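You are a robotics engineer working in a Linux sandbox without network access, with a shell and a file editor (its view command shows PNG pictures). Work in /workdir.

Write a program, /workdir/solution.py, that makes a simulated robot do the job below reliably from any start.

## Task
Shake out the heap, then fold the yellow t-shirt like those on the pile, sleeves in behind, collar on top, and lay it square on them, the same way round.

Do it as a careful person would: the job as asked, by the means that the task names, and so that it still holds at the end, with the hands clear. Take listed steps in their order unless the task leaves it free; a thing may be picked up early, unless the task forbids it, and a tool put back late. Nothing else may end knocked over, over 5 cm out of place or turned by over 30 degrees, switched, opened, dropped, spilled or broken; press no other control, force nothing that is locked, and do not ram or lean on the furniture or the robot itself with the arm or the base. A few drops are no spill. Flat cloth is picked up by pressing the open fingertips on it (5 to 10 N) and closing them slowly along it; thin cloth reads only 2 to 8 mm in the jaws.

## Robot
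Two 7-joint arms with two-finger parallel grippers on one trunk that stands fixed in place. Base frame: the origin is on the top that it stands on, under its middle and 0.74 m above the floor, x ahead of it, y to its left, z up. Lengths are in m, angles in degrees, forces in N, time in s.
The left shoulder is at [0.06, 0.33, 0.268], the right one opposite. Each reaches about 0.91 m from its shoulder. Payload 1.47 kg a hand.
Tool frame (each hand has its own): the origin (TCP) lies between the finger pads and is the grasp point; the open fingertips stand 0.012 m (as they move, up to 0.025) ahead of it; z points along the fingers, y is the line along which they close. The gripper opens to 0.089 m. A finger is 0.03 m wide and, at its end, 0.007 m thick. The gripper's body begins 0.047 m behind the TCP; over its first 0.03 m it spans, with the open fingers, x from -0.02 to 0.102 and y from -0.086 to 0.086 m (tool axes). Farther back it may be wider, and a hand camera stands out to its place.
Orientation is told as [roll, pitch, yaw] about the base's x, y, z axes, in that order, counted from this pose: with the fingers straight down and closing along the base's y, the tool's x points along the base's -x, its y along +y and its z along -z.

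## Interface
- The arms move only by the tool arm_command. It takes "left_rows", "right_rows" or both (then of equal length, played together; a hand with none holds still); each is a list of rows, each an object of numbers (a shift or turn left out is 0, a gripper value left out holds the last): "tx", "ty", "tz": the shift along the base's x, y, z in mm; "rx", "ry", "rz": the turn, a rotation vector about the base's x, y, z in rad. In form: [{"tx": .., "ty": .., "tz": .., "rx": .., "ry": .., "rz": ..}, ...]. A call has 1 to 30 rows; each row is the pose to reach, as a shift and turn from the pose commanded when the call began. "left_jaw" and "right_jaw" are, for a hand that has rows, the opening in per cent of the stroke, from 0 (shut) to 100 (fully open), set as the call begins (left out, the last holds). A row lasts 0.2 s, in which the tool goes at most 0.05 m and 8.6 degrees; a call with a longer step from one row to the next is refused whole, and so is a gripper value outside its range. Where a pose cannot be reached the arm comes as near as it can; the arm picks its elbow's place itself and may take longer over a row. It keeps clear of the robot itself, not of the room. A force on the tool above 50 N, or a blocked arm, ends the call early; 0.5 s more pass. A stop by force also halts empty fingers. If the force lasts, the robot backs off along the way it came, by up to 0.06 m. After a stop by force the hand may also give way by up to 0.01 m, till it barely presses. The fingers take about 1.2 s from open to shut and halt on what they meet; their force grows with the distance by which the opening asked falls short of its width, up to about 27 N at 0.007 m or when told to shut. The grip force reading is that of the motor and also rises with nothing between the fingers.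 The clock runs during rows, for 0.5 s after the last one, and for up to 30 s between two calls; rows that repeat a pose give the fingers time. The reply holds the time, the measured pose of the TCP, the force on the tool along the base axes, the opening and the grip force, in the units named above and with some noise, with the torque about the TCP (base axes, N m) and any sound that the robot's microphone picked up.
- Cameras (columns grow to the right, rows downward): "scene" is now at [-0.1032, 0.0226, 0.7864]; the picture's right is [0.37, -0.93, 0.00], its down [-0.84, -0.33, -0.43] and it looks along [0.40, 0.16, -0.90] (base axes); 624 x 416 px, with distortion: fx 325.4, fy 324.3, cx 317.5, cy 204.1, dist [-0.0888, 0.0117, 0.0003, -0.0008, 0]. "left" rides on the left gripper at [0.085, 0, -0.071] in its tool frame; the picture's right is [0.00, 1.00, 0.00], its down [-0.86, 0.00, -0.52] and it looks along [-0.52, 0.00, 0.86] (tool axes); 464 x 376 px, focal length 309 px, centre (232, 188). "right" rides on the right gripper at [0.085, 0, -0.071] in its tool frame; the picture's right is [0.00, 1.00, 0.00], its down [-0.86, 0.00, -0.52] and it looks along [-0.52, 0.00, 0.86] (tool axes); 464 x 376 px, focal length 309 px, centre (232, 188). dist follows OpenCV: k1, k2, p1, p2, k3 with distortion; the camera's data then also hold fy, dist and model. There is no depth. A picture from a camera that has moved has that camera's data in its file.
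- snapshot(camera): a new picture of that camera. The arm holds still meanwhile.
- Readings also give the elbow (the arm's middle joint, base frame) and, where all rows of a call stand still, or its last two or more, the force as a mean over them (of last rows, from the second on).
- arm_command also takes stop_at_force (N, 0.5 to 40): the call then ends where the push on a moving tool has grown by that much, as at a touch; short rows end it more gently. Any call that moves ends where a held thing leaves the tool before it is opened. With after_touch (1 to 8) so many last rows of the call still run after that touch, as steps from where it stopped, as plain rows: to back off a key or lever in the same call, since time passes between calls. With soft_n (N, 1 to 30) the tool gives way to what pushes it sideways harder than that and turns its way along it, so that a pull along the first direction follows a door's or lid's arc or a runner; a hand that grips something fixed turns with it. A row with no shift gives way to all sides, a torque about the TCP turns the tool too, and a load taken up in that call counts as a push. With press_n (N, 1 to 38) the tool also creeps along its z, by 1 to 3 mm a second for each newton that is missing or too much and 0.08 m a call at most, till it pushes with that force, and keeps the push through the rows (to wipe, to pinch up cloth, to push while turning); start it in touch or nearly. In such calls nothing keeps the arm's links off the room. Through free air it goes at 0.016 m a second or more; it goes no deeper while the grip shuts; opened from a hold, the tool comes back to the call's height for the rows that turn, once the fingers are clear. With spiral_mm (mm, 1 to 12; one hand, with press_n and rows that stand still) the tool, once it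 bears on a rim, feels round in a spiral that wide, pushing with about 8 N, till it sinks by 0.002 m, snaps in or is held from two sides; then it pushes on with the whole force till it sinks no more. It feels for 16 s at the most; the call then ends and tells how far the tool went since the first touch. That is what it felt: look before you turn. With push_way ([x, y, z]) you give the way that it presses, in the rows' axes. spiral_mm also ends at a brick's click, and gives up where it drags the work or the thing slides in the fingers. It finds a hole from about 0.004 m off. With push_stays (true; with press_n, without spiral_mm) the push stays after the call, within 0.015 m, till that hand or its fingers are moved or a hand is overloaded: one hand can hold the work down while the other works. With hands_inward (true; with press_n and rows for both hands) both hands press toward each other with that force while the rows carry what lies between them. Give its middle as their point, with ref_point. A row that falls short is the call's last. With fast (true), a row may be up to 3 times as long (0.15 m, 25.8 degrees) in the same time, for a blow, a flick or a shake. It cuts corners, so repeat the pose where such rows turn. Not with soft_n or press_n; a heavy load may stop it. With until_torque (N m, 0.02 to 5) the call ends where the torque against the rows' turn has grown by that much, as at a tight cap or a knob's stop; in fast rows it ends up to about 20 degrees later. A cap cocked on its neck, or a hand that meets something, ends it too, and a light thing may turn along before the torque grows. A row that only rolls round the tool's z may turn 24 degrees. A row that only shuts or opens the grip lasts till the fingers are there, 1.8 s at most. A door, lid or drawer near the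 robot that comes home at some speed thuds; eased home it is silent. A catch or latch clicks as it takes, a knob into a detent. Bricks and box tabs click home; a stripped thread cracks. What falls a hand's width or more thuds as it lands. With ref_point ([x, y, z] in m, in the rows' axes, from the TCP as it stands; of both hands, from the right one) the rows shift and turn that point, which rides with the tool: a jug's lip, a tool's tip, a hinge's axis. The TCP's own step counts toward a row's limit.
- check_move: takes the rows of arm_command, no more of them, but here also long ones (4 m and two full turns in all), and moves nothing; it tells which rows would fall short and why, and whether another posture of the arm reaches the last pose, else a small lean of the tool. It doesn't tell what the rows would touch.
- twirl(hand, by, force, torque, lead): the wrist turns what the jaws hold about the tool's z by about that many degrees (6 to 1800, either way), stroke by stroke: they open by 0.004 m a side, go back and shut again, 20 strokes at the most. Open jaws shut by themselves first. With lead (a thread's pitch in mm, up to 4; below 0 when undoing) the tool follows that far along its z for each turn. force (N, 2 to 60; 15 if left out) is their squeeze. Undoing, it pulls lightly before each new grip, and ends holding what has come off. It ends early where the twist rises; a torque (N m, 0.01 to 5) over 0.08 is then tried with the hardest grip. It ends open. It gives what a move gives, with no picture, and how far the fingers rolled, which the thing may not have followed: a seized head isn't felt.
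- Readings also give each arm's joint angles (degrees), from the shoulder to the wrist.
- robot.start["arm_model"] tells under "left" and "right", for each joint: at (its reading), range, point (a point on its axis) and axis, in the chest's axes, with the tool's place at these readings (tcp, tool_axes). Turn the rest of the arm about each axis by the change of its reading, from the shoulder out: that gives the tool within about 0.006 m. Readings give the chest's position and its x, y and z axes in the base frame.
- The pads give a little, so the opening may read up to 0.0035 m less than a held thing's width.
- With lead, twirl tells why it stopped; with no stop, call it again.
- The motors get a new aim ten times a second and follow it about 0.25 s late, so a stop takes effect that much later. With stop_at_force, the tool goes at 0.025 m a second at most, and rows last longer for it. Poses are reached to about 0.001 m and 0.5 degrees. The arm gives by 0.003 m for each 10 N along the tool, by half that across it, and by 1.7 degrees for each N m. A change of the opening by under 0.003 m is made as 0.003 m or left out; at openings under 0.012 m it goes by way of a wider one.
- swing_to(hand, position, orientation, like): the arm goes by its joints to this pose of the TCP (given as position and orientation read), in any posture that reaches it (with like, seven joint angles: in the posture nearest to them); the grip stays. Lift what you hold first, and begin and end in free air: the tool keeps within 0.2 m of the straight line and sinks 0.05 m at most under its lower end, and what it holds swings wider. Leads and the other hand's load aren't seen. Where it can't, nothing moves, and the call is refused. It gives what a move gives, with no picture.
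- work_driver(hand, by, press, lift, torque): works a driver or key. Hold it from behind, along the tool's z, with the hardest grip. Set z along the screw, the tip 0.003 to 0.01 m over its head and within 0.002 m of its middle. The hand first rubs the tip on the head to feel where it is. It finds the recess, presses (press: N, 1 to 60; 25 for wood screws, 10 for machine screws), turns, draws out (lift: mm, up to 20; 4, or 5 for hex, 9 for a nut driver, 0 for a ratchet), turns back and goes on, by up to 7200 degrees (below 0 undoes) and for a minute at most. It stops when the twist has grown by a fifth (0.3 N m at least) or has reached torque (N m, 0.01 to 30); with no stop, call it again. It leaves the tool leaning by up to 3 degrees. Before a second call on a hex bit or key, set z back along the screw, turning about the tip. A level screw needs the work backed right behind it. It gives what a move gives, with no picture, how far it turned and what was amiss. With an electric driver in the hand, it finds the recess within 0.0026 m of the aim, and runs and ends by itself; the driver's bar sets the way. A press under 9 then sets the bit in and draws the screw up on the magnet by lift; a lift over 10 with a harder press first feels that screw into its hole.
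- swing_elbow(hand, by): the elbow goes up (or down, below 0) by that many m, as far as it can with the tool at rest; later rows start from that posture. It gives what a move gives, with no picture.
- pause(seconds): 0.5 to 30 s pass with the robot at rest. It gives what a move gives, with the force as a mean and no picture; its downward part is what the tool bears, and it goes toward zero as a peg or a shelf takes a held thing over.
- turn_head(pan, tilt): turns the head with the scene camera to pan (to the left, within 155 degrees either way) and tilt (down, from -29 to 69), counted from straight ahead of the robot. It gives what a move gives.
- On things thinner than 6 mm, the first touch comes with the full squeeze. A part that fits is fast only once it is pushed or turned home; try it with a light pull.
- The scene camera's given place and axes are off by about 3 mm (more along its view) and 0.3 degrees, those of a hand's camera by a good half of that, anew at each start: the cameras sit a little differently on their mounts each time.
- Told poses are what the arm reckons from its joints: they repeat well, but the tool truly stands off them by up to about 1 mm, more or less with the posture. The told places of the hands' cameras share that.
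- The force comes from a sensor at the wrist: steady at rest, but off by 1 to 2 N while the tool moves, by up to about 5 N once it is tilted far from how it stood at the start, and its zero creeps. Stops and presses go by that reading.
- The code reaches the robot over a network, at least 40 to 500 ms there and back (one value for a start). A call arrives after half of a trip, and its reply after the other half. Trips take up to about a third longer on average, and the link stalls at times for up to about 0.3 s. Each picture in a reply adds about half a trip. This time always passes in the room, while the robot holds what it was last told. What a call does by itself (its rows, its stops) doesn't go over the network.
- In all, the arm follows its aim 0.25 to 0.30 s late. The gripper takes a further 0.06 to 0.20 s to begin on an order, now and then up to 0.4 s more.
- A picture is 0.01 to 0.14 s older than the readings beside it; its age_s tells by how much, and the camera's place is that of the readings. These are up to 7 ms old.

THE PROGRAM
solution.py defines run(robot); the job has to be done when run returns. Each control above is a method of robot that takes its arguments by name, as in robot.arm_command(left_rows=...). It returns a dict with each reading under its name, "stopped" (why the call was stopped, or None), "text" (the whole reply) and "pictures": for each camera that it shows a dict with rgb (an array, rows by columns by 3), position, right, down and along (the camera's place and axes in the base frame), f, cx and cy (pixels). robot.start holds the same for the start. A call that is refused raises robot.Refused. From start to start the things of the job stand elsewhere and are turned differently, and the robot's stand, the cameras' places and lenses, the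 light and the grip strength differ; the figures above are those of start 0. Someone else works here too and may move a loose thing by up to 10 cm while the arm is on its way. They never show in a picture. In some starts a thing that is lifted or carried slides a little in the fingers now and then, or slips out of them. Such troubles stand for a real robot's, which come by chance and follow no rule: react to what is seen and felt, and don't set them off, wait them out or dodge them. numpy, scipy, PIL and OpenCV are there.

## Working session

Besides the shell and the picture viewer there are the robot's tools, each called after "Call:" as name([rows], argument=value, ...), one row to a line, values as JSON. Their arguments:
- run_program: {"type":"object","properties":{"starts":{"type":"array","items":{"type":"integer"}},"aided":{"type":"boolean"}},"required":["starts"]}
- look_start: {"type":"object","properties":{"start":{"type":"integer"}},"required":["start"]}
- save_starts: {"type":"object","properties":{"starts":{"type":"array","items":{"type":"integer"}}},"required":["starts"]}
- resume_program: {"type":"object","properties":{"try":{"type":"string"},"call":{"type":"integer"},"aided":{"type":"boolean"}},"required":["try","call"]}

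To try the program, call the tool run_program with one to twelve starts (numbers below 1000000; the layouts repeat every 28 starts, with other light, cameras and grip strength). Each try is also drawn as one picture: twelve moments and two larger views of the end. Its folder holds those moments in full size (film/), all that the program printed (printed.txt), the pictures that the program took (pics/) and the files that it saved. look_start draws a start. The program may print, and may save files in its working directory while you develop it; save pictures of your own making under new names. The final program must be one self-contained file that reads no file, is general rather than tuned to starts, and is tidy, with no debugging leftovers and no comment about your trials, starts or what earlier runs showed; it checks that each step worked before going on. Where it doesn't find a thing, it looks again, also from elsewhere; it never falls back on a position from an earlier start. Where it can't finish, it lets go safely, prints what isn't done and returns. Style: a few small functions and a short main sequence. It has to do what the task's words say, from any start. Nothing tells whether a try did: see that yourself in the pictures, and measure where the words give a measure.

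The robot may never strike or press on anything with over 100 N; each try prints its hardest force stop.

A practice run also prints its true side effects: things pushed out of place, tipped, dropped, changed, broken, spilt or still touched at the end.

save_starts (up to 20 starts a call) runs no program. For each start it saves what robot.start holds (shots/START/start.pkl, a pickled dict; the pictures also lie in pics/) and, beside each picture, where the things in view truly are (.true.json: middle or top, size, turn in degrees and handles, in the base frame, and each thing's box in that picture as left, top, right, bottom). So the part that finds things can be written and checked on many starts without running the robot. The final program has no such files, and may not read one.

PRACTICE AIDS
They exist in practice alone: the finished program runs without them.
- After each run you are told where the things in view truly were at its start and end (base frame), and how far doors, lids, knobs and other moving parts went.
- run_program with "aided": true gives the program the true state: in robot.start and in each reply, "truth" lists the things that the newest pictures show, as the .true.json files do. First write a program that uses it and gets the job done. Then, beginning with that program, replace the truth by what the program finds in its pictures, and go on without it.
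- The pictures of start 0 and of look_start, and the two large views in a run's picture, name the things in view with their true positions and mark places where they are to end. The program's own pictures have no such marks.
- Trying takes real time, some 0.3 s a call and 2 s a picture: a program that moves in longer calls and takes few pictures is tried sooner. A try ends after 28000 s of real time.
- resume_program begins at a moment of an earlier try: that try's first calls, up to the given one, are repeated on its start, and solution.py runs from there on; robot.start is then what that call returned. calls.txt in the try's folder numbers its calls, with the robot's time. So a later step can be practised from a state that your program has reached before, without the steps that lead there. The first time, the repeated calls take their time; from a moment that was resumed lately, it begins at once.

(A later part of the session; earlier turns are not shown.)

Call:
run_program(starts=[20,27,9,48,55,37], aided=true)

```text
start 20: the program ran to its end; ended at 153 s after 59 calls; force stops 0; side effects: none; picture: runs/010_start20/film.png
truly, at the start (base frame, m): yellow t-shirt middle [0.484, -0.093, 0.028], its own corners (two of the hem, then the upper outer ends) [[0.545, -0.119, 0.002], [0.527, -0.029, 0.002], [0.5, 0.002, 0.001], [0.518, -0.18, 0.001]], the middle of its top edge [0.388, -0.061, 0.002], 20% lying open; folded red t-shirt middle [0.524, 0.258, 0.039], turned 84.0 degrees; folded blue t-shirt middle [0.515, 0.272, 0.018], turned 81.0 degrees; bamboo board middle [0.518, 0.262, 0.004], turned 82.0 degrees
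truly, at the end (base frame, m): yellow t-shirt middle [0.401, -0.074, 0.011], its own corners (two of the hem, then the upper outer ends) [[0.388, -0.219, 0.002], [0.272, 0.01, 0.001], [0.361, 0.111, 0.001], [0.522, -0.198, 0.011]], the middle of its top edge [0.329, -0.11, 0.006], 46% lying open
aborted Refused('it found no way there; nothing moved')

start 27: the program ran to its end; ended at 147 s after 59 calls; force stops 0; side effects: none; picture: runs/010_start27/film.png
truly, at the start (base frame, m): yellow t-shirt middle [0.413, -0.088, 0.028], its own corners (two of the hem, then the upper outer ends) [[0.464, -0.13, 0.002], [0.473, -0.038, 0.002], [0.456, -0.001, 0.001], [0.421, -0.181, 0.001]], the middle of its top edge [0.33, -0.029, 0.002], 20% lying open; folded red t-shirt middle [0.466, 0.262, 0.039], turned 66.0 degrees; folded blue t-shirt middle [0.461, 0.268, 0.018], turned 64.0 degrees; bamboo board middle [0.461, 0.268, 0.004], turned 65.0 degrees
truly, at the end (base frame, m): yellow t-shirt middle [0.453, 0.272, 0.042], its own corners (two of the hem, then the upper outer ends) [[0.35, 0.188, 0.002], [0.456, 0.424, 0.002], [0.535, 0.446, 0.001], [0.416, 0.088, 0.027]], the middle of its top edge [0.388, 0.293, 0.055], 44% lying open; folded red t-shirt middle [0.466, 0.262, 0.039], turned 66.0 degrees; bamboo board middle [0.461, 0.268, 0.004], turned 65.0 degrees
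aborted Refused('it found no way there; nothing moved')

start 9: the program ran to its end; ended at 135 s after 59 calls; force stops 0; side effects: none; picture: runs/010_start9/film.png
truly, at the start (base frame, m): yellow t-shirt middle [0.416, -0.006, 0.028], its own corners (two of the hem, then the upper outer ends) [[0.481, -0.016, 0.002], [0.442, 0.067, 0.002], [0.408, 0.09, 0.001], [0.47, -0.082, 0.001]], the middle of its top edge [0.315, 0.002, 0.002], 20% lying open; folded red t-shirt middle [0.521, 0.239, 0.039], turned 74.0 degrees; folded blue t-shirt middle [0.514, 0.25, 0.018], turned 72.0 degrees; bamboo board middle [0.515, 0.244, 0.004], turned 73.0 degrees
truly, at the end (base frame, m): yellow t-shirt middle [0.519, 0.259, 0.044], its own corners (two of the hem, then the upper outer ends) [[0.413, 0.168, 0.014], [0.511, 0.379, 0.002], [0.56, 0.455, 0.009], [0.487, 0.087, 0.001]], the middle of its top edge [0.439, 0.273, 0.07], 46% lying open; folded red t-shirt middle [0.521, 0.239, 0.039], turned 74.0 degrees; bamboo board middle [0.515, 0.244, 0.004], turned 73.0 degrees
aborted Refused('it found no way there; nothing moved')

start 48: the program ran to its end; ended at 200 s after 75 calls; force stops 0; side effects: none; picture: runs/010_start48/film.png
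truly, at the start (base frame, m): yellow t-shirt middle [0.484, -0.093, 0.028], its own corners (two of the hem, then the upper outer ends) [[0.545, -0.119, 0.002], [0.527, -0.029, 0.002], [0.5, 0.002, 0.001], [0.518, -0.18, 0.001]], the middle of its top edge [0.388, -0.061, 0.002], 20% lying open; folded red t-shirt middle [0.524, 0.258, 0.039], turned 84.0 degrees; folded blue t-shirt middle [0.515, 0.272, 0.018], turned 81.0 degrees; bamboo board middle [0.518, 0.262, 0.004], turned 82.0 degrees
truly, at the end (base frame, m): yellow t-shirt middle [0.494, 0.258, 0.066], its own corners (two of the hem, then the upper outer ends) [[0.415, 0.241, 0.054], [0.408, 0.254, 0.05], [0.468, 0.239, 0.051], [0.508, 0.299, 0.075]], the middle of its top edge [0.412, 0.27, 0.073], 24% lying open

start 55: the program ran to its end; ended at 154 s after 59 calls; force stops 0; side effects: none; picture: runs/010_start55/film.png
truly, at the start (base frame, m): yellow t-shirt middle [0.413, -0.088, 0.028], its own corners (two of the hem, then the upper outer ends) [[0.464, -0.129, 0.002], [0.473, -0.038, 0.002], [0.456, -0.001, 0.001], [0.421, -0.181, 0.001]], the middle of its top edge [0.33, -0.029, 0.002], 20% lying open; folded red t-shirt middle [0.466, 0.262, 0.039], turned 66.0 degrees; folded blue t-shirt middle [0.461, 0.268, 0.018], turned 64.0 degrees; bamboo board middle [0.461, 0.268, 0.004], turned 65.0 degrees
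truly, at the end (base frame, m): yellow t-shirt middle [0.342, 0.028, 0.021], its own corners (two of the hem, then the upper outer ends) [[0.316, -0.03, 0.008], [0.281, 0.024, 0.002], [0.318, 0.143, 0.008], [0.251, -0.01, 0.046]], the middle of its top edge [0.364, 0.047, 0.032], 23% lying open; folded red t-shirt middle [0.466, 0.262, 0.039], turned 66.0 degrees; folded blue t-shirt middle [0.461, 0.268, 0.018], turned 64.0 degrees; bamboo board middle [0.461, 0.268, 0.004], turned 65.0 degrees
aborted Refused('it found no way there; nothing moved')

start 37: the program ran to its end; ended at 203 s after 75 calls; force stops 0; side effects: none; picture: runs/010_start37/film.png
truly, at the start (base frame, m): yellow t-shirt middle [0.416, -0.006, 0.028], its own corners (two of the hem, then the upper outer ends) [[0.481, -0.016, 0.002], [0.442, 0.067, 0.002], [0.408, 0.09, 0.001], [0.47, -0.082, 0.001]], the middle of its top edge [0.315, 0.002, 0.002], 20% lying open; folded red t-shirt middle [0.521, 0.239, 0.039], turned 74.0 degrees; folded blue t-shirt middle [0.514, 0.25, 0.018], turned 72.0 degrees; bamboo board middle [0.515, 0.244, 0.004], turned 73.0 degrees
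truly, at the end (base frame, m): yellow t-shirt middle [0.501, 0.238, 0.064], its own corners (two of the hem, then the upper outer ends) [[0.391, 0.206, 0.028], [0.406, 0.221, 0.051], [0.471, 0.209, 0.051], [0.529, 0.266, 0.08]], the middle of its top edge [0.419, 0.267, 0.065], 25% lying open
```

View /workdir/runs/010_start48/film.png

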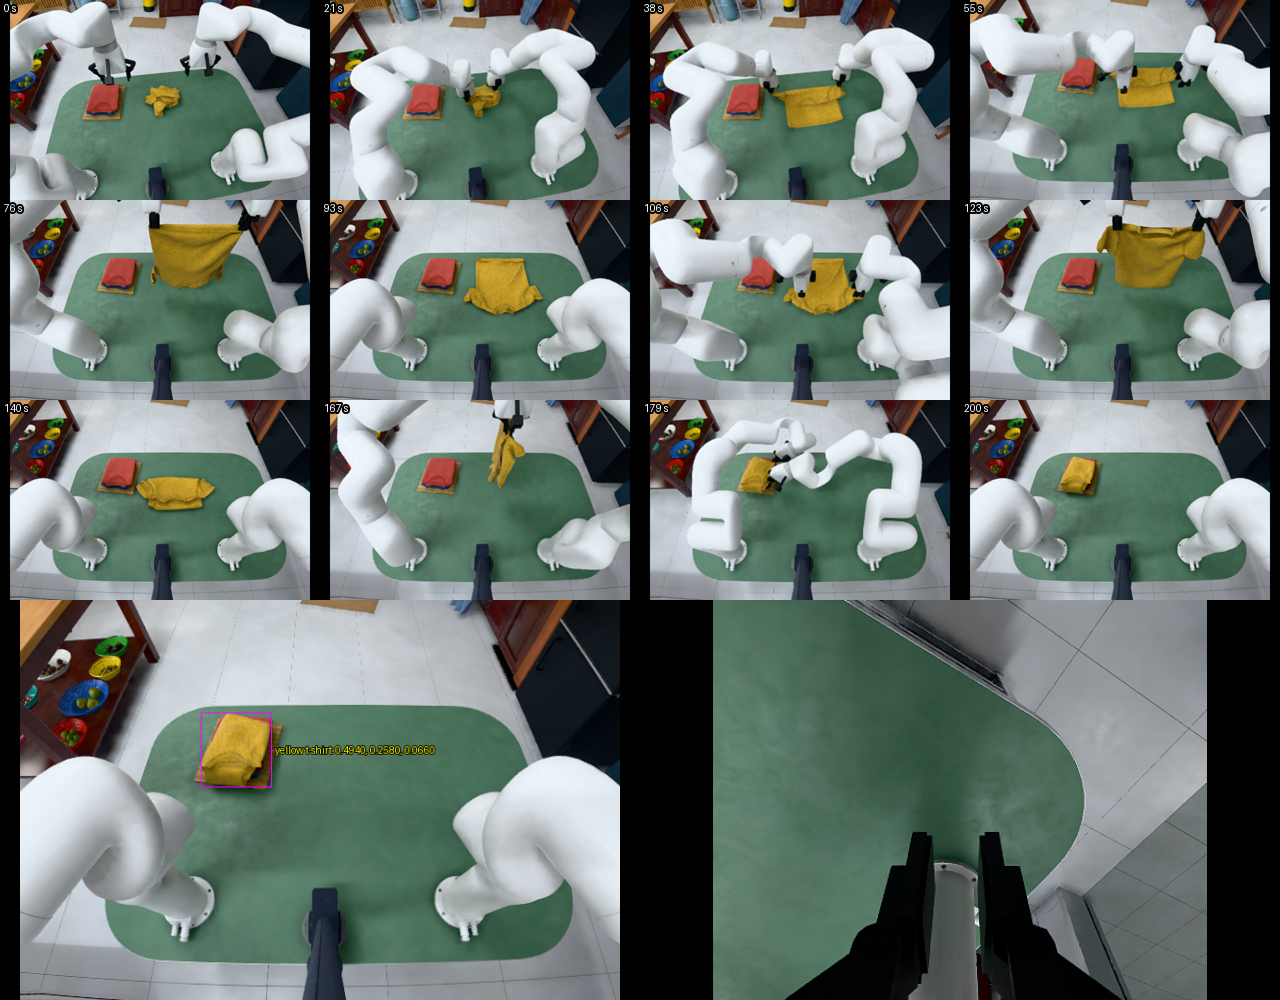

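```bash
cd /workdir; cut -c1-330 runs/010_start48/log.txt; ls runs/010_start48 runs/010_start48/pics; for s in 20 27 9 55; do tail -12 runs/010_start$s/log.txt | cut -c1-200; done
```

```text
[0.0 real 0] variant 3 /workdir/runs/010_start48
[3.6 real 5]    swing left [0.2, 0.62, 0.3, 60.0, 0.0, 0.0] took 3.6 [-65.8, -30.8, 1.3, 129.6, 0.5, 81.0, -4.6] []
[7.5 real 11]    swing right [0.2, -0.62, 0.3, -60.0, 0.0, 0.0] took 3.9 [-66.1, -30.7, 1.4, 129.6, 0.7, 81.1, -5.1] []
[10.9 real 16]    swing right [0.548, -0.179, 0.16, 5.648, 0.0, 0.0] took 3.4 [14.6, 10.1, 2.7, 112.0, -0.6, 57.9, 11.9] []
[14.3 real 21]    swing left [0.488, 0.006, 0.16, 5.648, 0.0, 0.0] took 3.4 [52.4, 15.6, -16.8, 105.4, 5.2, 59.9, 39.3] []
[18.7 real 52] pressed l w=[0.488, 0.005, 0.004, 5.7, -0.08, -0.209] F=[-0.2, 0.3, 5.0] gap=0.0403 gf=0 q=[49, 30, -13, 112, 11, 38, 36]| r w=[0.549, -0.179, 0.006, 5.6, 0.09, 0.109] F=[0.0, 0.0, 5.0] gap=0.0400 gf=0 q=[18, 25, 0, 119, 0, 35, 11]|
[21.3 real 81] shut l w=[0.489, 0.004, 0.005, 5.599, 0.228, -0.279] F=[0.1, -0.1, 6.3] gap=0.0028 gf=28 q=[49, 30, -13, 113, 10, 38, 36]| r w=[0.549, -0.178, 0.005, 5.701, 0.169, 0.318] F=[-0.8, 1.1, 5.4] gap=0.0025 gf=27 q=[18, 26, 0, 119, 1, 35, 11]|
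[28.9 real 143]    TEXT ["stopped in row 9 (right hand): the force on the tool changed by as much as was asked; the commanded pose now lies on the row's line, as far along as the tool got"]
[28.9 real 143] stretched 0.442 l w=[0.348, 0.101, 0.396, -12.6, -0.195, 0.044] F=[-0.1, -1.9, 0.1] gap=0.0028 gf=28 q=[55, -19, -13, 104, -4, 95, 30]| r w=[0.349, -0.341, 0.396, -12.599, -0.478, -0.303] F=[-0.2, 2.5, -0.5] gap=0.0025 gf=28 q=[9, -33, -7, 114, -4, 99, 15]|
[38.1 real 219] laid l w=[0.56, 0.097, 0.012, -12.688, 0.0, 0.0] F=[0.1, -1.3, 0.6] gap=0.0028 gf=28 q=[41, 32, -17, 108, 13, 42, 4]| r w=[0.56, -0.337, 0.012, -12.687, 0.0, 0.0] F=[-0.1, 1.8, -0.2] gap=0.0028 gf=28 q=[8, 23, -9, 122, 6, 35, 7]|
[45.9 real 243]    swing left [0.2, 0.62, 0.3, 60.0, 0.0, 0.0] took 3.1 [-66.1, -30.8, 1.5, 129.6, 0.8, 81.2, -5.1] []
[48.4 real 246]    swing right [0.2, -0.62, 0.3, -60.0, 0.0, 0.0] took 2.5 [-66.0, -30.6, 1.3, 129.3, 0.7, 81.3, -4.9] []
[48.4 real 247] chest fold {'centre': [0.48, -0.121, 0.006], 'top_z': 0.034, 'own_corners': [[0.338, -0.297, 0.002], [0.3, 0.012, 0.005], [0.564, 0.105, 0.001], [0.499, -0.343, 0.012]], 'neck': [0.425, -0.099, 0.006], 'lies_open': 0.64}
[51.4 real 250]    swing right [0.354, -0.277, 0.16, -82.989, 0.0, 0.0] took 3.0 [-23.0, -36.8, 30.9, 152.6, 20.4, 61.8, 75.5] []
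[55.3 real 254]    swing left [0.32, -0.004, 0.16, 97.011, 0.0, 0.0] took 3.9 [18.4, -7.0, 33.0, 131.1, 4.7, 54.9, 145.2] []
[58.9 real 271] pressed l w=[0.321, -0.005, 0.002, 97.101, 0.322, -0.161] F=[-0.4, 1.7, 8.0] gap=0.0403 gf=1 q=[26, 15, 25, 138, -14, 28, 160]| r w=[0.355, -0.277, 0.002, -82.8, 0.0, 0.0] F=[-1.1, 0.6, 8.2] gap=0.0400 gf=1 q=[-31, -6, 44, 163, 12, 22, 84]|
[65.3 real 321] shut l w=[0.321, -0.005, 0.003, 96.901, 0.421, -0.15] F=[0.1, 0.9, 6.2] gap=0.0036 gf=28 q=[26, 15, 25, 139, -14, 28, 160]| r w=[0.356, -0.276, 0.003, -82.8, 0.223, -0.173] F=[-0.5, -0.2, 7.9] gap=0.0053 gf=6 q=[-31, -7, 44, 164, 12, 22, 84]|
[71.0 real 360]    TEXT ["stopped in row 3 (right hand): the force on the tool changed by as much as was asked; the commanded pose now lies on the row's line, as far along as the tool got"]
[71.0 real 360] stretched 0.294 l w=[0.36, 0.027, 0.467, 89.8, -0.099, 0.4] F=[0.1, -1.3, -0.3] gap=0.0036 gf=28 q=[19, -1, 26, 74, 0, 108, 135]| r w=[0.359, -0.266, 0.467, -90.2, -0.2, 0.101] F=[0.1, 1.8, -0.5] gap=0.0048 gf=5 q=[-31, -28, 25, 95, 13, 110, 87]|
[75.7 real 385] hem hold {'centre': [0.377, -0.119, 0.27], 'top_z': 0.481, 'own_corners': [[0.358, -0.284, 0.465], [0.358, 0.042, 0.474], [0.377, 0.046, 0.132], [0.388, -0.288, 0.139]], 'neck': [0.381, -0.122, 0.079], 'lies_open': 0.16}
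[82.6 real 420] laid l w=[0.64, 0.023, 0.012, 90.062, 0.0, 0.0] F=[-0.1, -0.4, 0.2] gap=0.0036 gf=27 q=[17, 50, 15, 76, -14, 55, 125]| r w=[0.64, -0.263, 0.012, -89.938, 0.0, 0.0] F=[-0.4, 1.1, 0.4] gap=0.0053 gf=6 q=[-22, 42, 34, 99, -30, 49, 115]|
[89.3 real 436]    swing left [0.2, 0.62, 0.3, 60.0, 0.0, 0.0] took 3.5 [-66.0, -30.8, 1.3, 129.6, 0.7, 81.1, -5.0] []
[92.8 real 440]    swing right [0.2, -0.62, 0.3, -60.0, 0.0, 0.0] took 3.5 [-65.8, -30.8, 1.2, 129.5, 0.6, 81.2, -4.9] []
[92.8 real 441] flat {'centre': [0.457, -0.118, 0.005], 'top_z': 0.027, 'own_corners': [[0.637, -0.276, 0.009], [0.638, 0.033, 0.026], [0.333, 0.095, 0.007], [0.345, -0.333, 0.013]], 'neck': [0.268, -0.122, 0.011], 'lies_open': 0.87}
[96.0 real 444]    swing right [0.436, -0.129, 0.375, 28.102, 27.345, 14.603] took 3.2 [27.8, -35.6, 0.3, 133.2, 0.0, 51.4, 0.1] []
[99.2 real 448]    swing right [0.2, -0.62, 0.3, -60.0, 0.0, 0.0] took 3.2 [-66.1, -30.6, 1.4, 129.4, 0.7, 81.3, -4.9] []
[101.9 real 451]    swing right [0.3, -0.247, 0.16, -89.922, 0.0, 0.0] took 2.7 [-19.5, -52.0, 34.6, 158.6, 28.5, 70.3, 83.2] []
[105.9 real 455]    swing left [0.3, 0.003, 0.16, 90.078, 0.0, 0.0] took 4.0 [22.1, -10.6, 30.8, 134.4, 6.4, 55.0, 138.5] []
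[109.7 real 470] pressed l w=[0.301, 0.002, 0.002, 90.4, 0.6, 0.004] F=[0.8, 1.6, 6.6] gap=0.0400 gf=1 q=[24, 13, 28, 142, -15, 27, 155]| r w=[0.303, -0.246, 0.001, -90.0, 0.5, 0.1] F=[0.6, -1.0, 6.3] gap=0.0409 gf=1 q=[-25, -18, 55, 170, 38, 25, 83]|
[113.5 real 496] shut l w=[0.302, 0.002, 0.003, 90.101, 0.301, -0.399] F=[1.4, 0.0, 5.6] gap=0.0036 gf=29 q=[23, 13, 29, 142, -14, 27, 154]| r w=[0.302, -0.247, 0.003, -90.001, 0.3, 0.2] F=[0.1, 1.1, 4.7] gap=0.0025 gf=28 q=[-25, -19, 55, 170, 39, 26, 83]|
[118.8 real 528]    TEXT ["stopped in row 3 (right hand): the force on the tool changed by as much as was asked; the commanded pose now lies on the row's line, as far along as the tool got"]
[118.8 real 528] stretched 0.279 l w=[0.378, 0.02, 0.447, 90.0, -0.1, 0.3] F=[0.4, -1.3, -0.6] gap=0.0036 gf=28 q=[16, 1, 28, 76, 0, 104, 135]| r w=[0.379, -0.259, 0.448, -89.9, -0.2, -0.2] F=[-0.1, 1.8, -0.8] gap=0.0025 gf=28 q=[-34, -27, 30, 97, 14, 107, 87]|
[122.6 real 552] shoulder hold {'centre': [0.39, -0.111, 0.294], 'top_z': 0.473, 'own_corners': [[0.409, -0.26, 0.074], [0.428, 0.037, 0.082], [0.363, 0.095, 0.368], [0.409, -0.326, 0.373]], 'neck': [0.353, -0.111, 0.45], 'lies_open': 0.18}
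[122.6 real 552] hang 0.3690503289855885
[130.2 real 592] half laid l w=[0.355, 0.056, 0.012, 89.783, 0.0, 0.0] F=[0.5, -0.1, 0.3] gap=0.0036 gf=28 q=[18, 10, 24, 142, -9, 29, 140]| r w=[0.355, -0.216, 0.012, -90.118, 0.0, 0.0] F=[-0.2, 1.1, -0.1] gap=0.0025 gf=28 q=[-38, -9, 64, 160, 19, 26, 98]|
[137.2 real 610]    swing left [0.2, 0.62, 0.3, 60.0, 0.0, 0.0] took 3.6 [-65.9, -30.7, 1.3, 129.4, 0.5, 81.2, -4.8] []
[140.2 real 612]    swing right [0.2, -0.62, 0.3, -60.0, 0.0, 0.0] took 3.0 [-65.9, -30.7, 1.2, 129.5, 0.6, 81.2, -5.0] []
[140.2 real 613] half {'centre': [0.403, -0.07, 0.009], 'top_z': 0.034, 'own_corners': [[0.319, -0.224, 0.008], [0.312, 0.077, 0.003], [0.422, 0.144, 0.001], [0.416, -0.302, 0.003]], 'neck': [0.326, -0.069, 0.007], 'lies_open': 0.52}
[144.2 real 616]    swing right [0.384, -0.084, 0.295, 37.163, 24.705, 18.727] took 4.0 [73.3, -45.9, -29.7, 146.7, -35.2, 47.7, 26.6] []
[148.4 real 620]    swing right [0.2, -0.62, 0.3, -60.0, 0.0, 0.0] took 4.2 [-65.9, -30.5, 1.3, 129.3, 0.7, 81.3, -5.0] []
[152.1 real 623]    swing right [0.353, -0.166, 0.16, 180.0, 0.0, 0.0] took 3.7 [44.5, -24.2, -14.6, 147.2, -7.2, 56.4, -144.9] []
[155.5 real 625]    swing left [0.5, -0.166, 0.16, 0.0, 0.0, 0.0] took 3.4 [47.5, 42.7, 1.8, 62.7, -1.4, 74.8, 48.9] []
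[159.3 real 639] pressed l w=[0.501, -0.167, 0.003, -0.2, 0.001, 0.2] F=[-0.6, 1.2, 6.2] gap=0.0409 gf=2 q=[47, 52, 2, 72, -2, 56, 49]| r w=[0.354, -0.166, 0.005, 180.0, 0.2, 0.0] F=[-0.4, -0.4, 5.4] gap=0.0403 gf=1 q=[46, 1, -17, 156, 0, 23, -151]|
[162.5 real 660] shut l w=[0.502, -0.168, 0.004, -0.2, -0.101, -0.2] F=[-0.3, 1.1, 6.5] gap=0.0039 gf=28 q=[47, 52, 2, 73, -2, 55, 49]| r w=[0.354, -0.165, 0.006, 180.0, 0.3, 0.1] F=[-0.6, 0.4, 6.7] gap=0.0073 gf=19 q=[46, 0, -17, 157, 0, 23, -151]|
[166.5 real 686] A hold l w=[0.502, -0.088, 0.45, -0.2, 0.0, 0.0] F=[0.0, 0.0, -0.8] gap=0.0039 gf=28 q=[42, 14, 2, 66, -1, 81, 44]| r w=[0.354, -0.085, 0.45, 180.0, 0.0, 0.0] F=[0.2, 0.8, -1.1] gap=0.0073 gf=19 q=[49, -12, -7, 89, -2, 103, -139]|
[166.5 real 690] A hold {'centre': [0.399, -0.084, 0.335], 'top_z': 0.463, 'own_corners': [[0.312, -0.137, 0.394], [0.309, -0.082, 0.185], [0.374, -0.042, 0.13], [0.411, -0.129, 0.329]], 'neck': [0.32, -0.064, 0.376], 'lies_open': 0.13}
[171.2 real 723] over pile l w=[0.587, 0.161, 0.405, -5.336, 0.0, 0.0] F=[0.3, 0.1, -0.1] gap=0.0036 gf=28 q=[-29, 32, 78, 64, -35, 102, 32]| r w=[0.44, 0.176, 0.405, 174.865, 0.0, 0.0] F=[0.0, 0.7, -1.2] gap=0.0073 gf=18 q=[54, 19, -1, 65, 1, 78, -122]|
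[178.8 real 785] on pile l w=[0.588, 0.176, 0.065, -5.336, 5.226, 49.726] F=[-0.6, 0.1, 0.8] gap=0.0031 gf=27 q=[2, 58, 50, 82, -74, 105, 60]| r w=[0.442, 0.191, 0.065, 174.865, 5.226, 49.726] F=[1.0, 1.1, -0.8] gap=0.0064 gf=16 q=[-4, 52, 61, 121, 30, -9, -176]|
[187.7 real 813]    swing left [0.2, 0.62, 0.3, 60.0, 0.0, 0.0] took 2.7 [-65.9, -30.8, 1.1, 129.7, 0.8, 81.1, -5.0] []
[192.0 real 817]    swing right [0.2, -0.62, 0.3, -60.0, 0.0, 0.0] took 4.3 [-66.2, -30.8, 1.4, 129.6, 0.9, 81.0, -5.2] []
[192.0 real 818] end {'centre': [0.494, 0.258, 0.066], 'top_z': 0.092, 'own_corners': [[0.415, 0.241, 0.054], [0.408, 0.254, 0.05], [0.468, 0.239, 0.051], [0.508, 0.299, 0.075]], 'neck': [0.412, 0.27, 0.073], 'lies_open': 0.24}
[195.8 real 821]    swing left [0.5, 0.262, 0.255, -8.82, 30.633, -4.753] took 3.8 [53.1, -37.5, -40.8, 145.5, -42.3, 38.9, 31.0] []
[199.5 real 827]    swing left [0.2, 0.62, 0.3, 60.0, 0.0, 0.0] took 3.7 [-65.8, -30.5, 1.0, 129.4, 0.7, 81.2, -5.1] []
runs/010_start48:
calls.txt
film
film.png
log.txt
pics
printed.txt
solution.py

runs/010_start48/pics:
000_left.json
000_left.png
000_right.json
000_right.png
000_scene.json
000_scene.png
024_scene.json
024_scene.png
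037_scene.json
037_scene.png
045_scene.json
045_scene.png
047_right.json
047_right.png
062_scene.json
062_scene.png
071_scene.json
071_scene.png
073_right.json
073_right.png
084_scene.json
084_scene.png
094_scene.json
094_scene.png
096_left.json
096_left.png
    for h, (p, t) in spots.items(): b.swing(h, [*p[:2], 0.16, t, 0, 0])
                                    ~~~~~~~^^^^^^^^^^^^^^^^^^^^^^^^^^^^
  File "solution.py", line 104, in swing
    s.last = s.r.swing_to(hand=h, position=p.tolist(), orientation=rpy.tolist(), like=[float(v) for v in like])
             ~~~~~~~~~~~~^^^^^^^^^^^^^^^^^^^^^^^^^^^^^^^^^^^^^^^^^^^^^^^^^^^^^^^^^^^^^^^^^^^^^^^^^^^^^^^^^^^^^^
           ~~~~~~~~~~~~^^
Refused: it found no way there; nothing moved

    for h, (p, t) in spots.items(): b.swing(h, [*p[:2], 0.16, t, 0, 0])
                                    ~~~~~~~^^^^^^^^^^^^^^^^^^^^^^^^^^^^
  File "solution.py", line 104, in swing
    s.last = s.r.swing_to(hand=h, position=p.tolist(), orientation=rpy.tolist(), like=[float(v) for v in like])
             ~~~~~~~~~~~~^^^^^^^^^^^^^^^^^^^^^^^^^^^^^^^^^^^^^^^^^^^^^^^^^^^^^^^^^^^^^^^^^^^^^^^^^^^^^^^^^^^^^^
           ~~~~~~~~~~~~^^
Refused: it found no way there; nothing moved

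    for h, (p, t) in spots.items(): b.swing(h, [*p[:2], 0.16, t, 0, 0])
                                    ~~~~~~~^^^^^^^^^^^^^^^^^^^^^^^^^^^^
  File "solution.py", line 104, in swing
    s.last = s.r.swing_to(hand=h, position=p.tolist(), orientation=rpy.tolist(), like=[float(v) for v in like])
             ~~~~~~~~~~~~^^^^^^^^^^^^^^^^^^^^^^^^^^^^^^^^^^^^^^^^^^^^^^^^^^^^^^^^^^^^^^^^^^^^^^^^^^^^^^^^^^^^^^
           ~~~~~~~~~~~~^^
Refused: it found no way there; nothing moved

    for h, (p, t) in spots.items(): b.swing(h, [*p[:2], 0.16, t, 0, 0])
                                    ~~~~~~~^^^^^^^^^^^^^^^^^^^^^^^^^^^^
  File "solution.py", line 104, in swing
    s.last = s.r.swing_to(hand=h, position=p.tolist(), orientation=rpy.tolist(), like=[float(v) for v in like])
             ~~~~~~~~~~~~^^^^^^^^^^^^^^^^^^^^^^^^^^^^^^^^^^^^^^^^^^^^^^^^^^^^^^^^^^^^^^^^^^^^^^^^^^^^^^^^^^^^^^
           ~~~~~~~~~~~~^^
Refused: it found no way there; nothing moved
```

```bash
cd /workdir; cat > tmp/mont.py <<'EOF'
import sys,cv2,numpy as np
def mont(files,out,cols=3,w=620):
    ims=[]
    for f in files:
        im=cv2.imread(f) if isinstance(f,str) else f
        if im is None: im=np.zeros((376,464,3),np.uint8)
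        s=w/im.shape[1]; im=cv2.resize(im,None,fx=s,fy=s,interpolation=cv2.INTER_CUBIC)
        if isinstance(f,str): cv2.putText(im,f.replace('/workdir/','').replace('runs/','').replace('pics/',''),(4,14),0,0.45,(255,255,255),1)
        ims.append(im)
    h=max(i.shape[0] for i in ims)
    ims=[cv2.copyMakeBorder(i,0,h-i.shape[0],0,w-i.shape[1],0) for i in ims]
    while len(ims)%cols: ims.append(ims[0]*0)
    cv2.imwrite(out,np.vstack([np.hstack(ims[i:i+cols]) for i in range(0,len(ims),cols)]))
if __name__=='__main__':
    mont(sys.argv[3:],'/workdir/tmp/a.png',int(sys.argv[1]),int(sys.argv[2]))
EOF
python3 tmp/mont.py 3 600 runs/010_start48/pics/0{47_right,73_right,96_left}.png runs/010_start37/pics/0{47_right,73_right,96_left}.png runs/010_start48/pics/0{62,84}_scene.png runs/010_start37/pics/084_scene.png
```

```text
[ WARN:0@0.032] global loadsave.cpp:275 findDecoder imread_('runs/010_start37/pics/047_right.png'): can't open/read file: check file path/integrity
[ WARN:0@0.033] global loadsave.cpp:275 findDecoder imread_('runs/010_start37/pics/073_right.png'): can't open/read file: check file path/integrity
```

View /workdir/tmp/a.png

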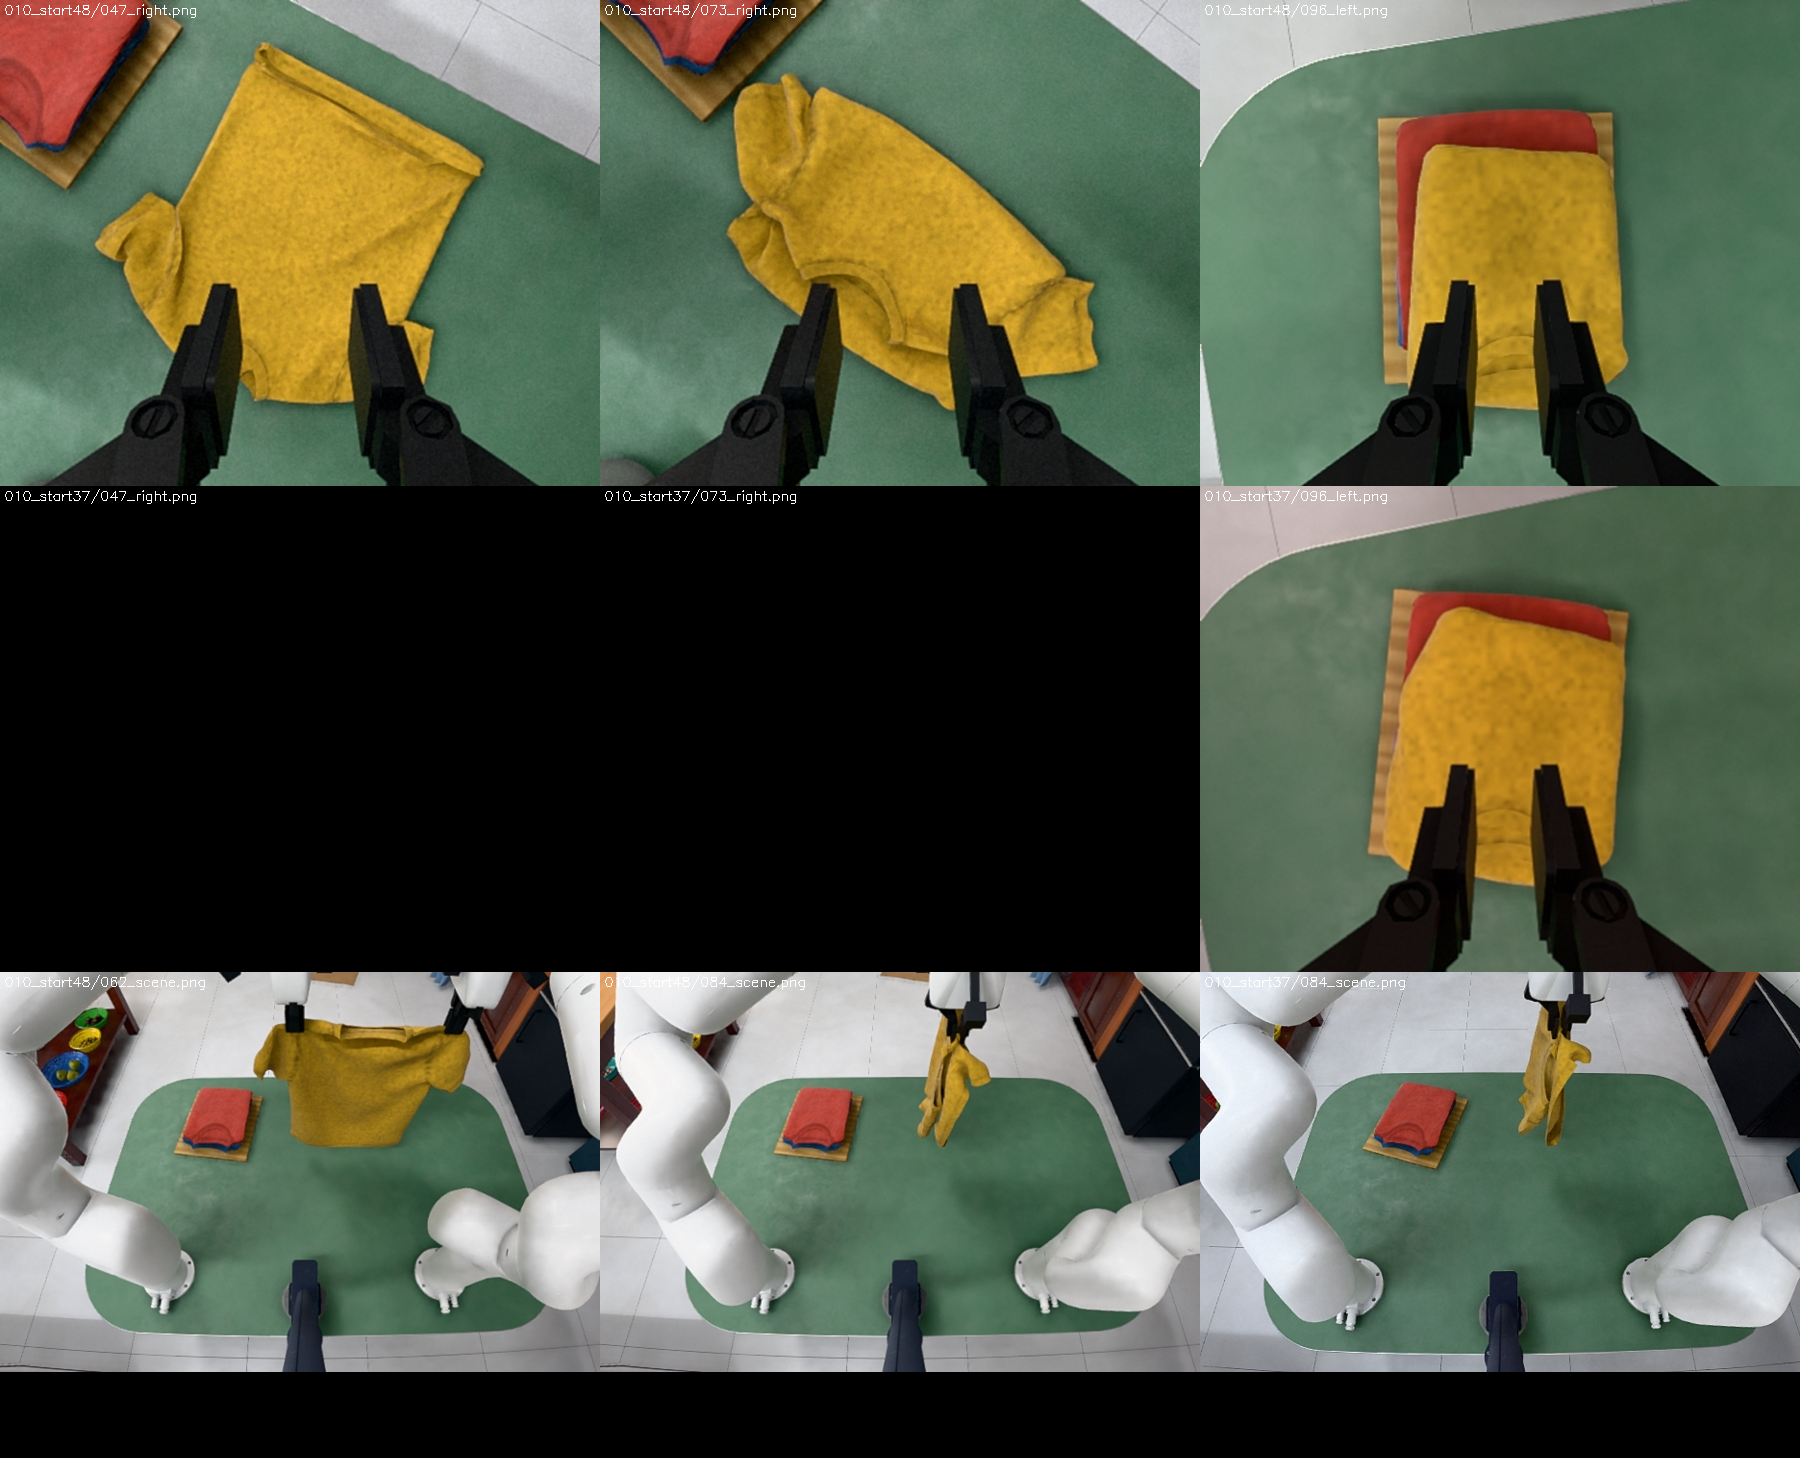

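```bash
cd /workdir; for s in 20 27 9 55 37; do head -1 runs/010_start$s/log.txt; ls runs/010_start$s/pics/*.png | xargs -n1 basename | tr '\n' ' '; echo; grep -E "chest fold|flat|half|hang |hold" runs/010_start$s/log.txt | grep -v "l w=" | cut -c1-300; done; python3 tmp/mont.py 4 480 runs/010_start{20,27,9,55,37}/pics/0[4-7]?_{right,left}.png 2>/dev/null; python3 - <<'EOF'
import glob,sys
sys.path.insert(0,'/workdir/tmp')
from mont import mont
fs=[]
for s in (20,27,9,55,37):
    fs+=sorted(glob.glob(f'/workdir/runs/010_start{s}/pics/0[4-7]?_right.png')+glob.glob(f'/workdir/runs/010_start{s}/pics/0[4-7]?_left.png'))
mont(fs,'/workdir/tmp/a.png',4,480)
EOF
```

```text
[0.0 real 0] variant 4 /workdir/runs/010_start20
000_left.png 000_right.png 000_scene.png 026_scene.png 039_scene.png 047_scene.png 049_right.png 064_scene.png 073_scene.png 075_right.png 
[50.7 real 252] chest fold {'centre': [0.473, -0.133, 0.006], 'top_z': 0.034, 'own_corners': [[0.315, -0.298, 0.002], [0.29, 0.001, 0.007], [0.563, 0.087, 0.001], [0.494, -0.355, 0.011]], 'neck': [0.424, -0.109, 0.006], 'lies_open': 0.64}
[75.0 real 369] hem hold {'centre': [0.378, -0.119, 0.268], 'top_z': 0.485, 'own_corners': [[0.356, -0.283, 0.468], [0.357, 0.039, 0.471], [0.365, 0.065, 0.135], [0.39, -0.286, 0.132]], 'neck': [0.389, -0.119, 0.076], 'lies_open': 0.16}
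[93.0 real 429] flat {'centre': [0.457, -0.117, 0.006], 'top_z': 0.031, 'own_corners': [[0.623, -0.277, 0.025], [0.665, 0.03, 0.019], [0.35, 0.103, 0.001], [0.365, -0.282, 0.001]], 'neck': [0.264, -0.117, 0.002], 'lies_open': 0.86}
[122.4 real 527] shoulder hold {'centre': [0.392, -0.103, 0.287], 'top_z': 0.478, 'own_corners': [[0.46, -0.212, 0.066], [0.465, 0.02, 0.088], [0.391, 0.081, 0.349], [0.333, -0.27, 0.326]], 'neck': [0.352, -0.11, 0.455], 'lies_open': 0.18}
[122.4 real 527] hang 0.36975063969193733
[140.8 real 598] half {'centre': [0.401, -0.074, 0.011], 'top_z': 0.044, 'own_corners': [[0.388, -0.219, 0.002], [0.272, 0.01, 0.001], [0.361, 0.111, 0.001], [0.522, -0.198, 0.011]], 'neck': [0.329, -0.11, 0.006], 'lies_open': 0.46}
[0.0 real 0] variant 2 /workdir/runs/010_start27
000_left.png 000_right.png 000_scene.png 025_scene.png 038_scene.png 046_scene.png 048_right.png 063_scene.png 072_scene.png 074_left.png 
[47.0 real 232] chest fold {'centre': [0.474, -0.137, 0.006], 'top_z': 0.033, 'own_corners': [[0.327, -0.317, 0.003], [0.292, -0.001, 0.007], [0.569, 0.089, 0.001], [0.494, -0.358, 0.011]], 'neck': [0.424, -0.112, 0.006], 'lies_open': 0.64}
[72.5 real 368] hem hold {'centre': [0.374, -0.118, 0.271], 'top_z': 0.482, 'own_corners': [[0.355, -0.284, 0.457], [0.357, 0.046, 0.473], [0.37, 0.069, 0.136], [0.402, -0.29, 0.143]], 'neck': [0.382, -0.122, 0.08], 'lies_open': 0.15}
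[90.4 real 428] flat {'centre': [0.458, -0.117, 0.005], 'top_z': 0.029, 'own_corners': [[0.629, -0.275, 0.013], [0.638, 0.038, 0.026], [0.345, 0.103, 0.001], [0.337, -0.317, 0.014]], 'neck': [0.269, -0.116, 0.002], 'lies_open': 0.87}
[118.2 real 523] shoulder hold {'centre': [0.388, -0.115, 0.285], 'top_z': 0.476, 'own_corners': [[0.428, -0.251, 0.064], [0.45, 0.027, 0.089], [0.414, 0.077, 0.368], [0.422, -0.286, 0.338]], 'neck': [0.351, -0.121, 0.452], 'lies_open': 0.19}
[118.2 real 523] hang 0.37035047520027053
[139.2 real 606] half {'centre': [0.453, 0.272, 0.042], 'top_z': 0.078, 'own_corners': [[0.35, 0.188, 0.002], [0.456, 0.424, 0.002], [0.535, 0.446, 0.001], [0.416, 0.088, 0.027]], 'neck': [0.388, 0.293, 0.055], 'lies_open': 0.44}
[0.0 real 0] variant 5 /workdir/runs/010_start9
000_left.png 000_right.png 000_scene.png 024_scene.png 037_scene.png 045_scene.png 047_right.png 062_scene.png 071_scene.png 073_left.png 
[43.6 real 213] chest fold {'centre': [0.478, -0.129, 0.006], 'top_z': 0.034, 'own_corners': [[0.332, -0.311, 0.002], [0.3, 0.006, 0.005], [0.566, 0.091, 0.01], [0.496, -0.351, 0.011]], 'neck': [0.425, -0.107, 0.006], 'lies_open': 0.64}
[68.7 real 340] hem hold {'centre': [0.356, -0.116, 0.271], 'top_z': 0.481, 'own_corners': [[0.352, -0.279, 0.458], [0.359, 0.051, 0.473], [0.332, 0.05, 0.141], [0.324, -0.282, 0.145]], 'neck': [0.358, -0.121, 0.08], 'lies_open': 0.13}
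[84.2 real 402] flat {'centre': [0.463, -0.114, 0.005], 'top_z': 0.032, 'own_corners': [[0.632, -0.279, 0.007], [0.658, 0.035, 0.023], [0.35, 0.101, 0.008], [0.34, -0.318, 0.011]], 'neck': [0.271, -0.116, 0.004], 'lies_open': 0.88}
[110.0 real 489] shoulder hold {'centre': [0.384, -0.101, 0.287], 'top_z': 0.476, 'own_corners': [[0.445, -0.192, 0.065], [0.404, 0.033, 0.078], [0.413, 0.047, 0.36], [0.365, -0.276, 0.325]], 'neck': [0.356, -0.111, 0.455], 'lies_open': 0.16}
[110.0 real 489] hang 0.37565082245841774
[128.3 real 562] half {'centre': [0.519, 0.259, 0.044], 'top_z': 0.082, 'own_corners': [[0.413, 0.168, 0.014], [0.511, 0.379, 0.002], [0.56, 0.455, 0.009], [0.487, 0.087, 0.001]], 'neck': [0.439, 0.273, 0.07], 'lies_open': 0.46}
[0.0 real 0] variant 0 /workdir/runs/010_start55
000_left.png 000_right.png 000_scene.png 025_scene.png 038_scene.png 046_scene.png 048_right.png 063_scene.png 072_scene.png 074_right.png 
[49.5 real 239] chest fold {'centre': [0.474, -0.124, 0.006], 'top_z': 0.035, 'own_corners': [[0.326, -0.315, 0.002], [0.283, 0.004, 0.007], [0.573, 0.09, 0.006], [0.497, -0.341, 0.011]], 'neck': [0.426, -0.097, 0.006], 'lies_open': 0.65}
[72.7 real 351] hem hold {'centre': [0.376, -0.111, 0.269], 'top_z': 0.482, 'own_corners': [[0.356, -0.286, 0.468], [0.358, 0.05, 0.47], [0.421, 0.025, 0.14], [0.394, -0.27, 0.135]], 'neck': [0.383, -0.113, 0.077], 'lies_open': 0.15}
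[92.2 real 420] flat {'centre': [0.459, -0.109, 0.006], 'top_z': 0.038, 'own_corners': [[0.677, -0.249, 0.02], [0.68, 0.034, 0.016], [0.379, 0.052, 0.003], [0.342, -0.285, 0.001]], 'neck': [0.266, -0.106, 0.002], 'lies_open': 0.9}
[123.0 real 512] shoulder hold {'centre': [0.391, 0.004, 0.231], 'top_z': 0.467, 'own_corners': [[0.402, 0.003, 0.013], [0.445, 0.027, 0.083], [0.433, 0.028, 0.365], [0.322, -0.013, 0.123]], 'neck': [0.351, 0.036, 0.368], 'lies_open': 0.1}
[123.0 real 512] hang 0.402
[142.7 real 606] half {'centre': [0.342, 0.028, 0.021], 'top_z': 0.064, 'own_corners': [[0.316, -0.03, 0.008], [0.281, 0.024, 0.002], [0.318, 0.143, 0.008], [0.251, -0.01, 0.046]], 'neck': [0.364, 0.047, 0.032], 'lies_open': 0.23}
[0.0 real 0] variant 1 /workdir/runs/010_start37
000_left.png 000_right.png 000_scene.png 025_scene.png 038_scene.png 046_scene.png 048_right.png 063_scene.png 072_scene.png 074_right.png 084_scene.png 094_scene.png 096_left.png 
[52.3 real 255] chest fold {'centre': [0.472, -0.133, 0.006], 'top_z': 0.034, 'own_corners': [[0.315, -0.313, 0.002], [0.288, 0.002, 0.008], [0.571, 0.081, 0.001], [0.495, -0.353, 0.011]], 'neck': [0.423, -0.109, 0.006], 'lies_open': 0.64}
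[77.6 real 375] hem hold {'centre': [0.378, -0.111, 0.266], 'top_z': 0.481, 'own_corners': [[0.358, -0.282, 0.466], [0.357, 0.047, 0.469], [0.373, 0.055, 0.132], [0.387, -0.279, 0.133]], 'neck': [0.382, -0.108, 0.075], 'lies_open': 0.17}
[95.5 real 433] flat {'centre': [0.455, -0.107, 0.005], 'top_z': 0.037, 'own_corners': [[0.64, -0.274, 0.016], [0.659, 0.041, 0.019], [0.341, 0.114, 0.005], [0.331, -0.3, 0.006]], 'neck': [0.264, -0.103, 0.008], 'lies_open': 0.87}
[126.5 real 540] shoulder hold {'centre': [0.391, -0.106, 0.289], 'top_z': 0.477, 'own_corners': [[0.435, -0.251, 0.065], [0.442, 0.032, 0.083], [0.391, 0.096, 0.364], [0.419, -0.273, 0.337]], 'neck': [0.355, -0.113, 0.457], 'lies_open': 0.19}
[126.5 real 540] hang 0.37290051175362776
[145.1 real 609] half {'centre': [0.412, -0.066, 0.009], 'top_z': 0.042, 'own_corners': [[0.321, -0.214, 0.002], [0.314, 0.083, 0.002], [0.438, 0.13, 0.001], [0.446, -0.291, 0.007]], 'neck': [0.325, -0.072, 0.006], 'lies_open': 0.52}
[172.1 real 687] A hold {'centre': [0.409, -0.084, 0.338], 'top_z': 0.465, 'own_corners': [[0.311, -0.129, 0.42], [0.315, -0.104, 0.189], [0.384, -0.044, 0.132], [0.433, -0.118, 0.341]], 'neck': [0.324, -0.086, 0.372], 'lies_open': 0.11}
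```

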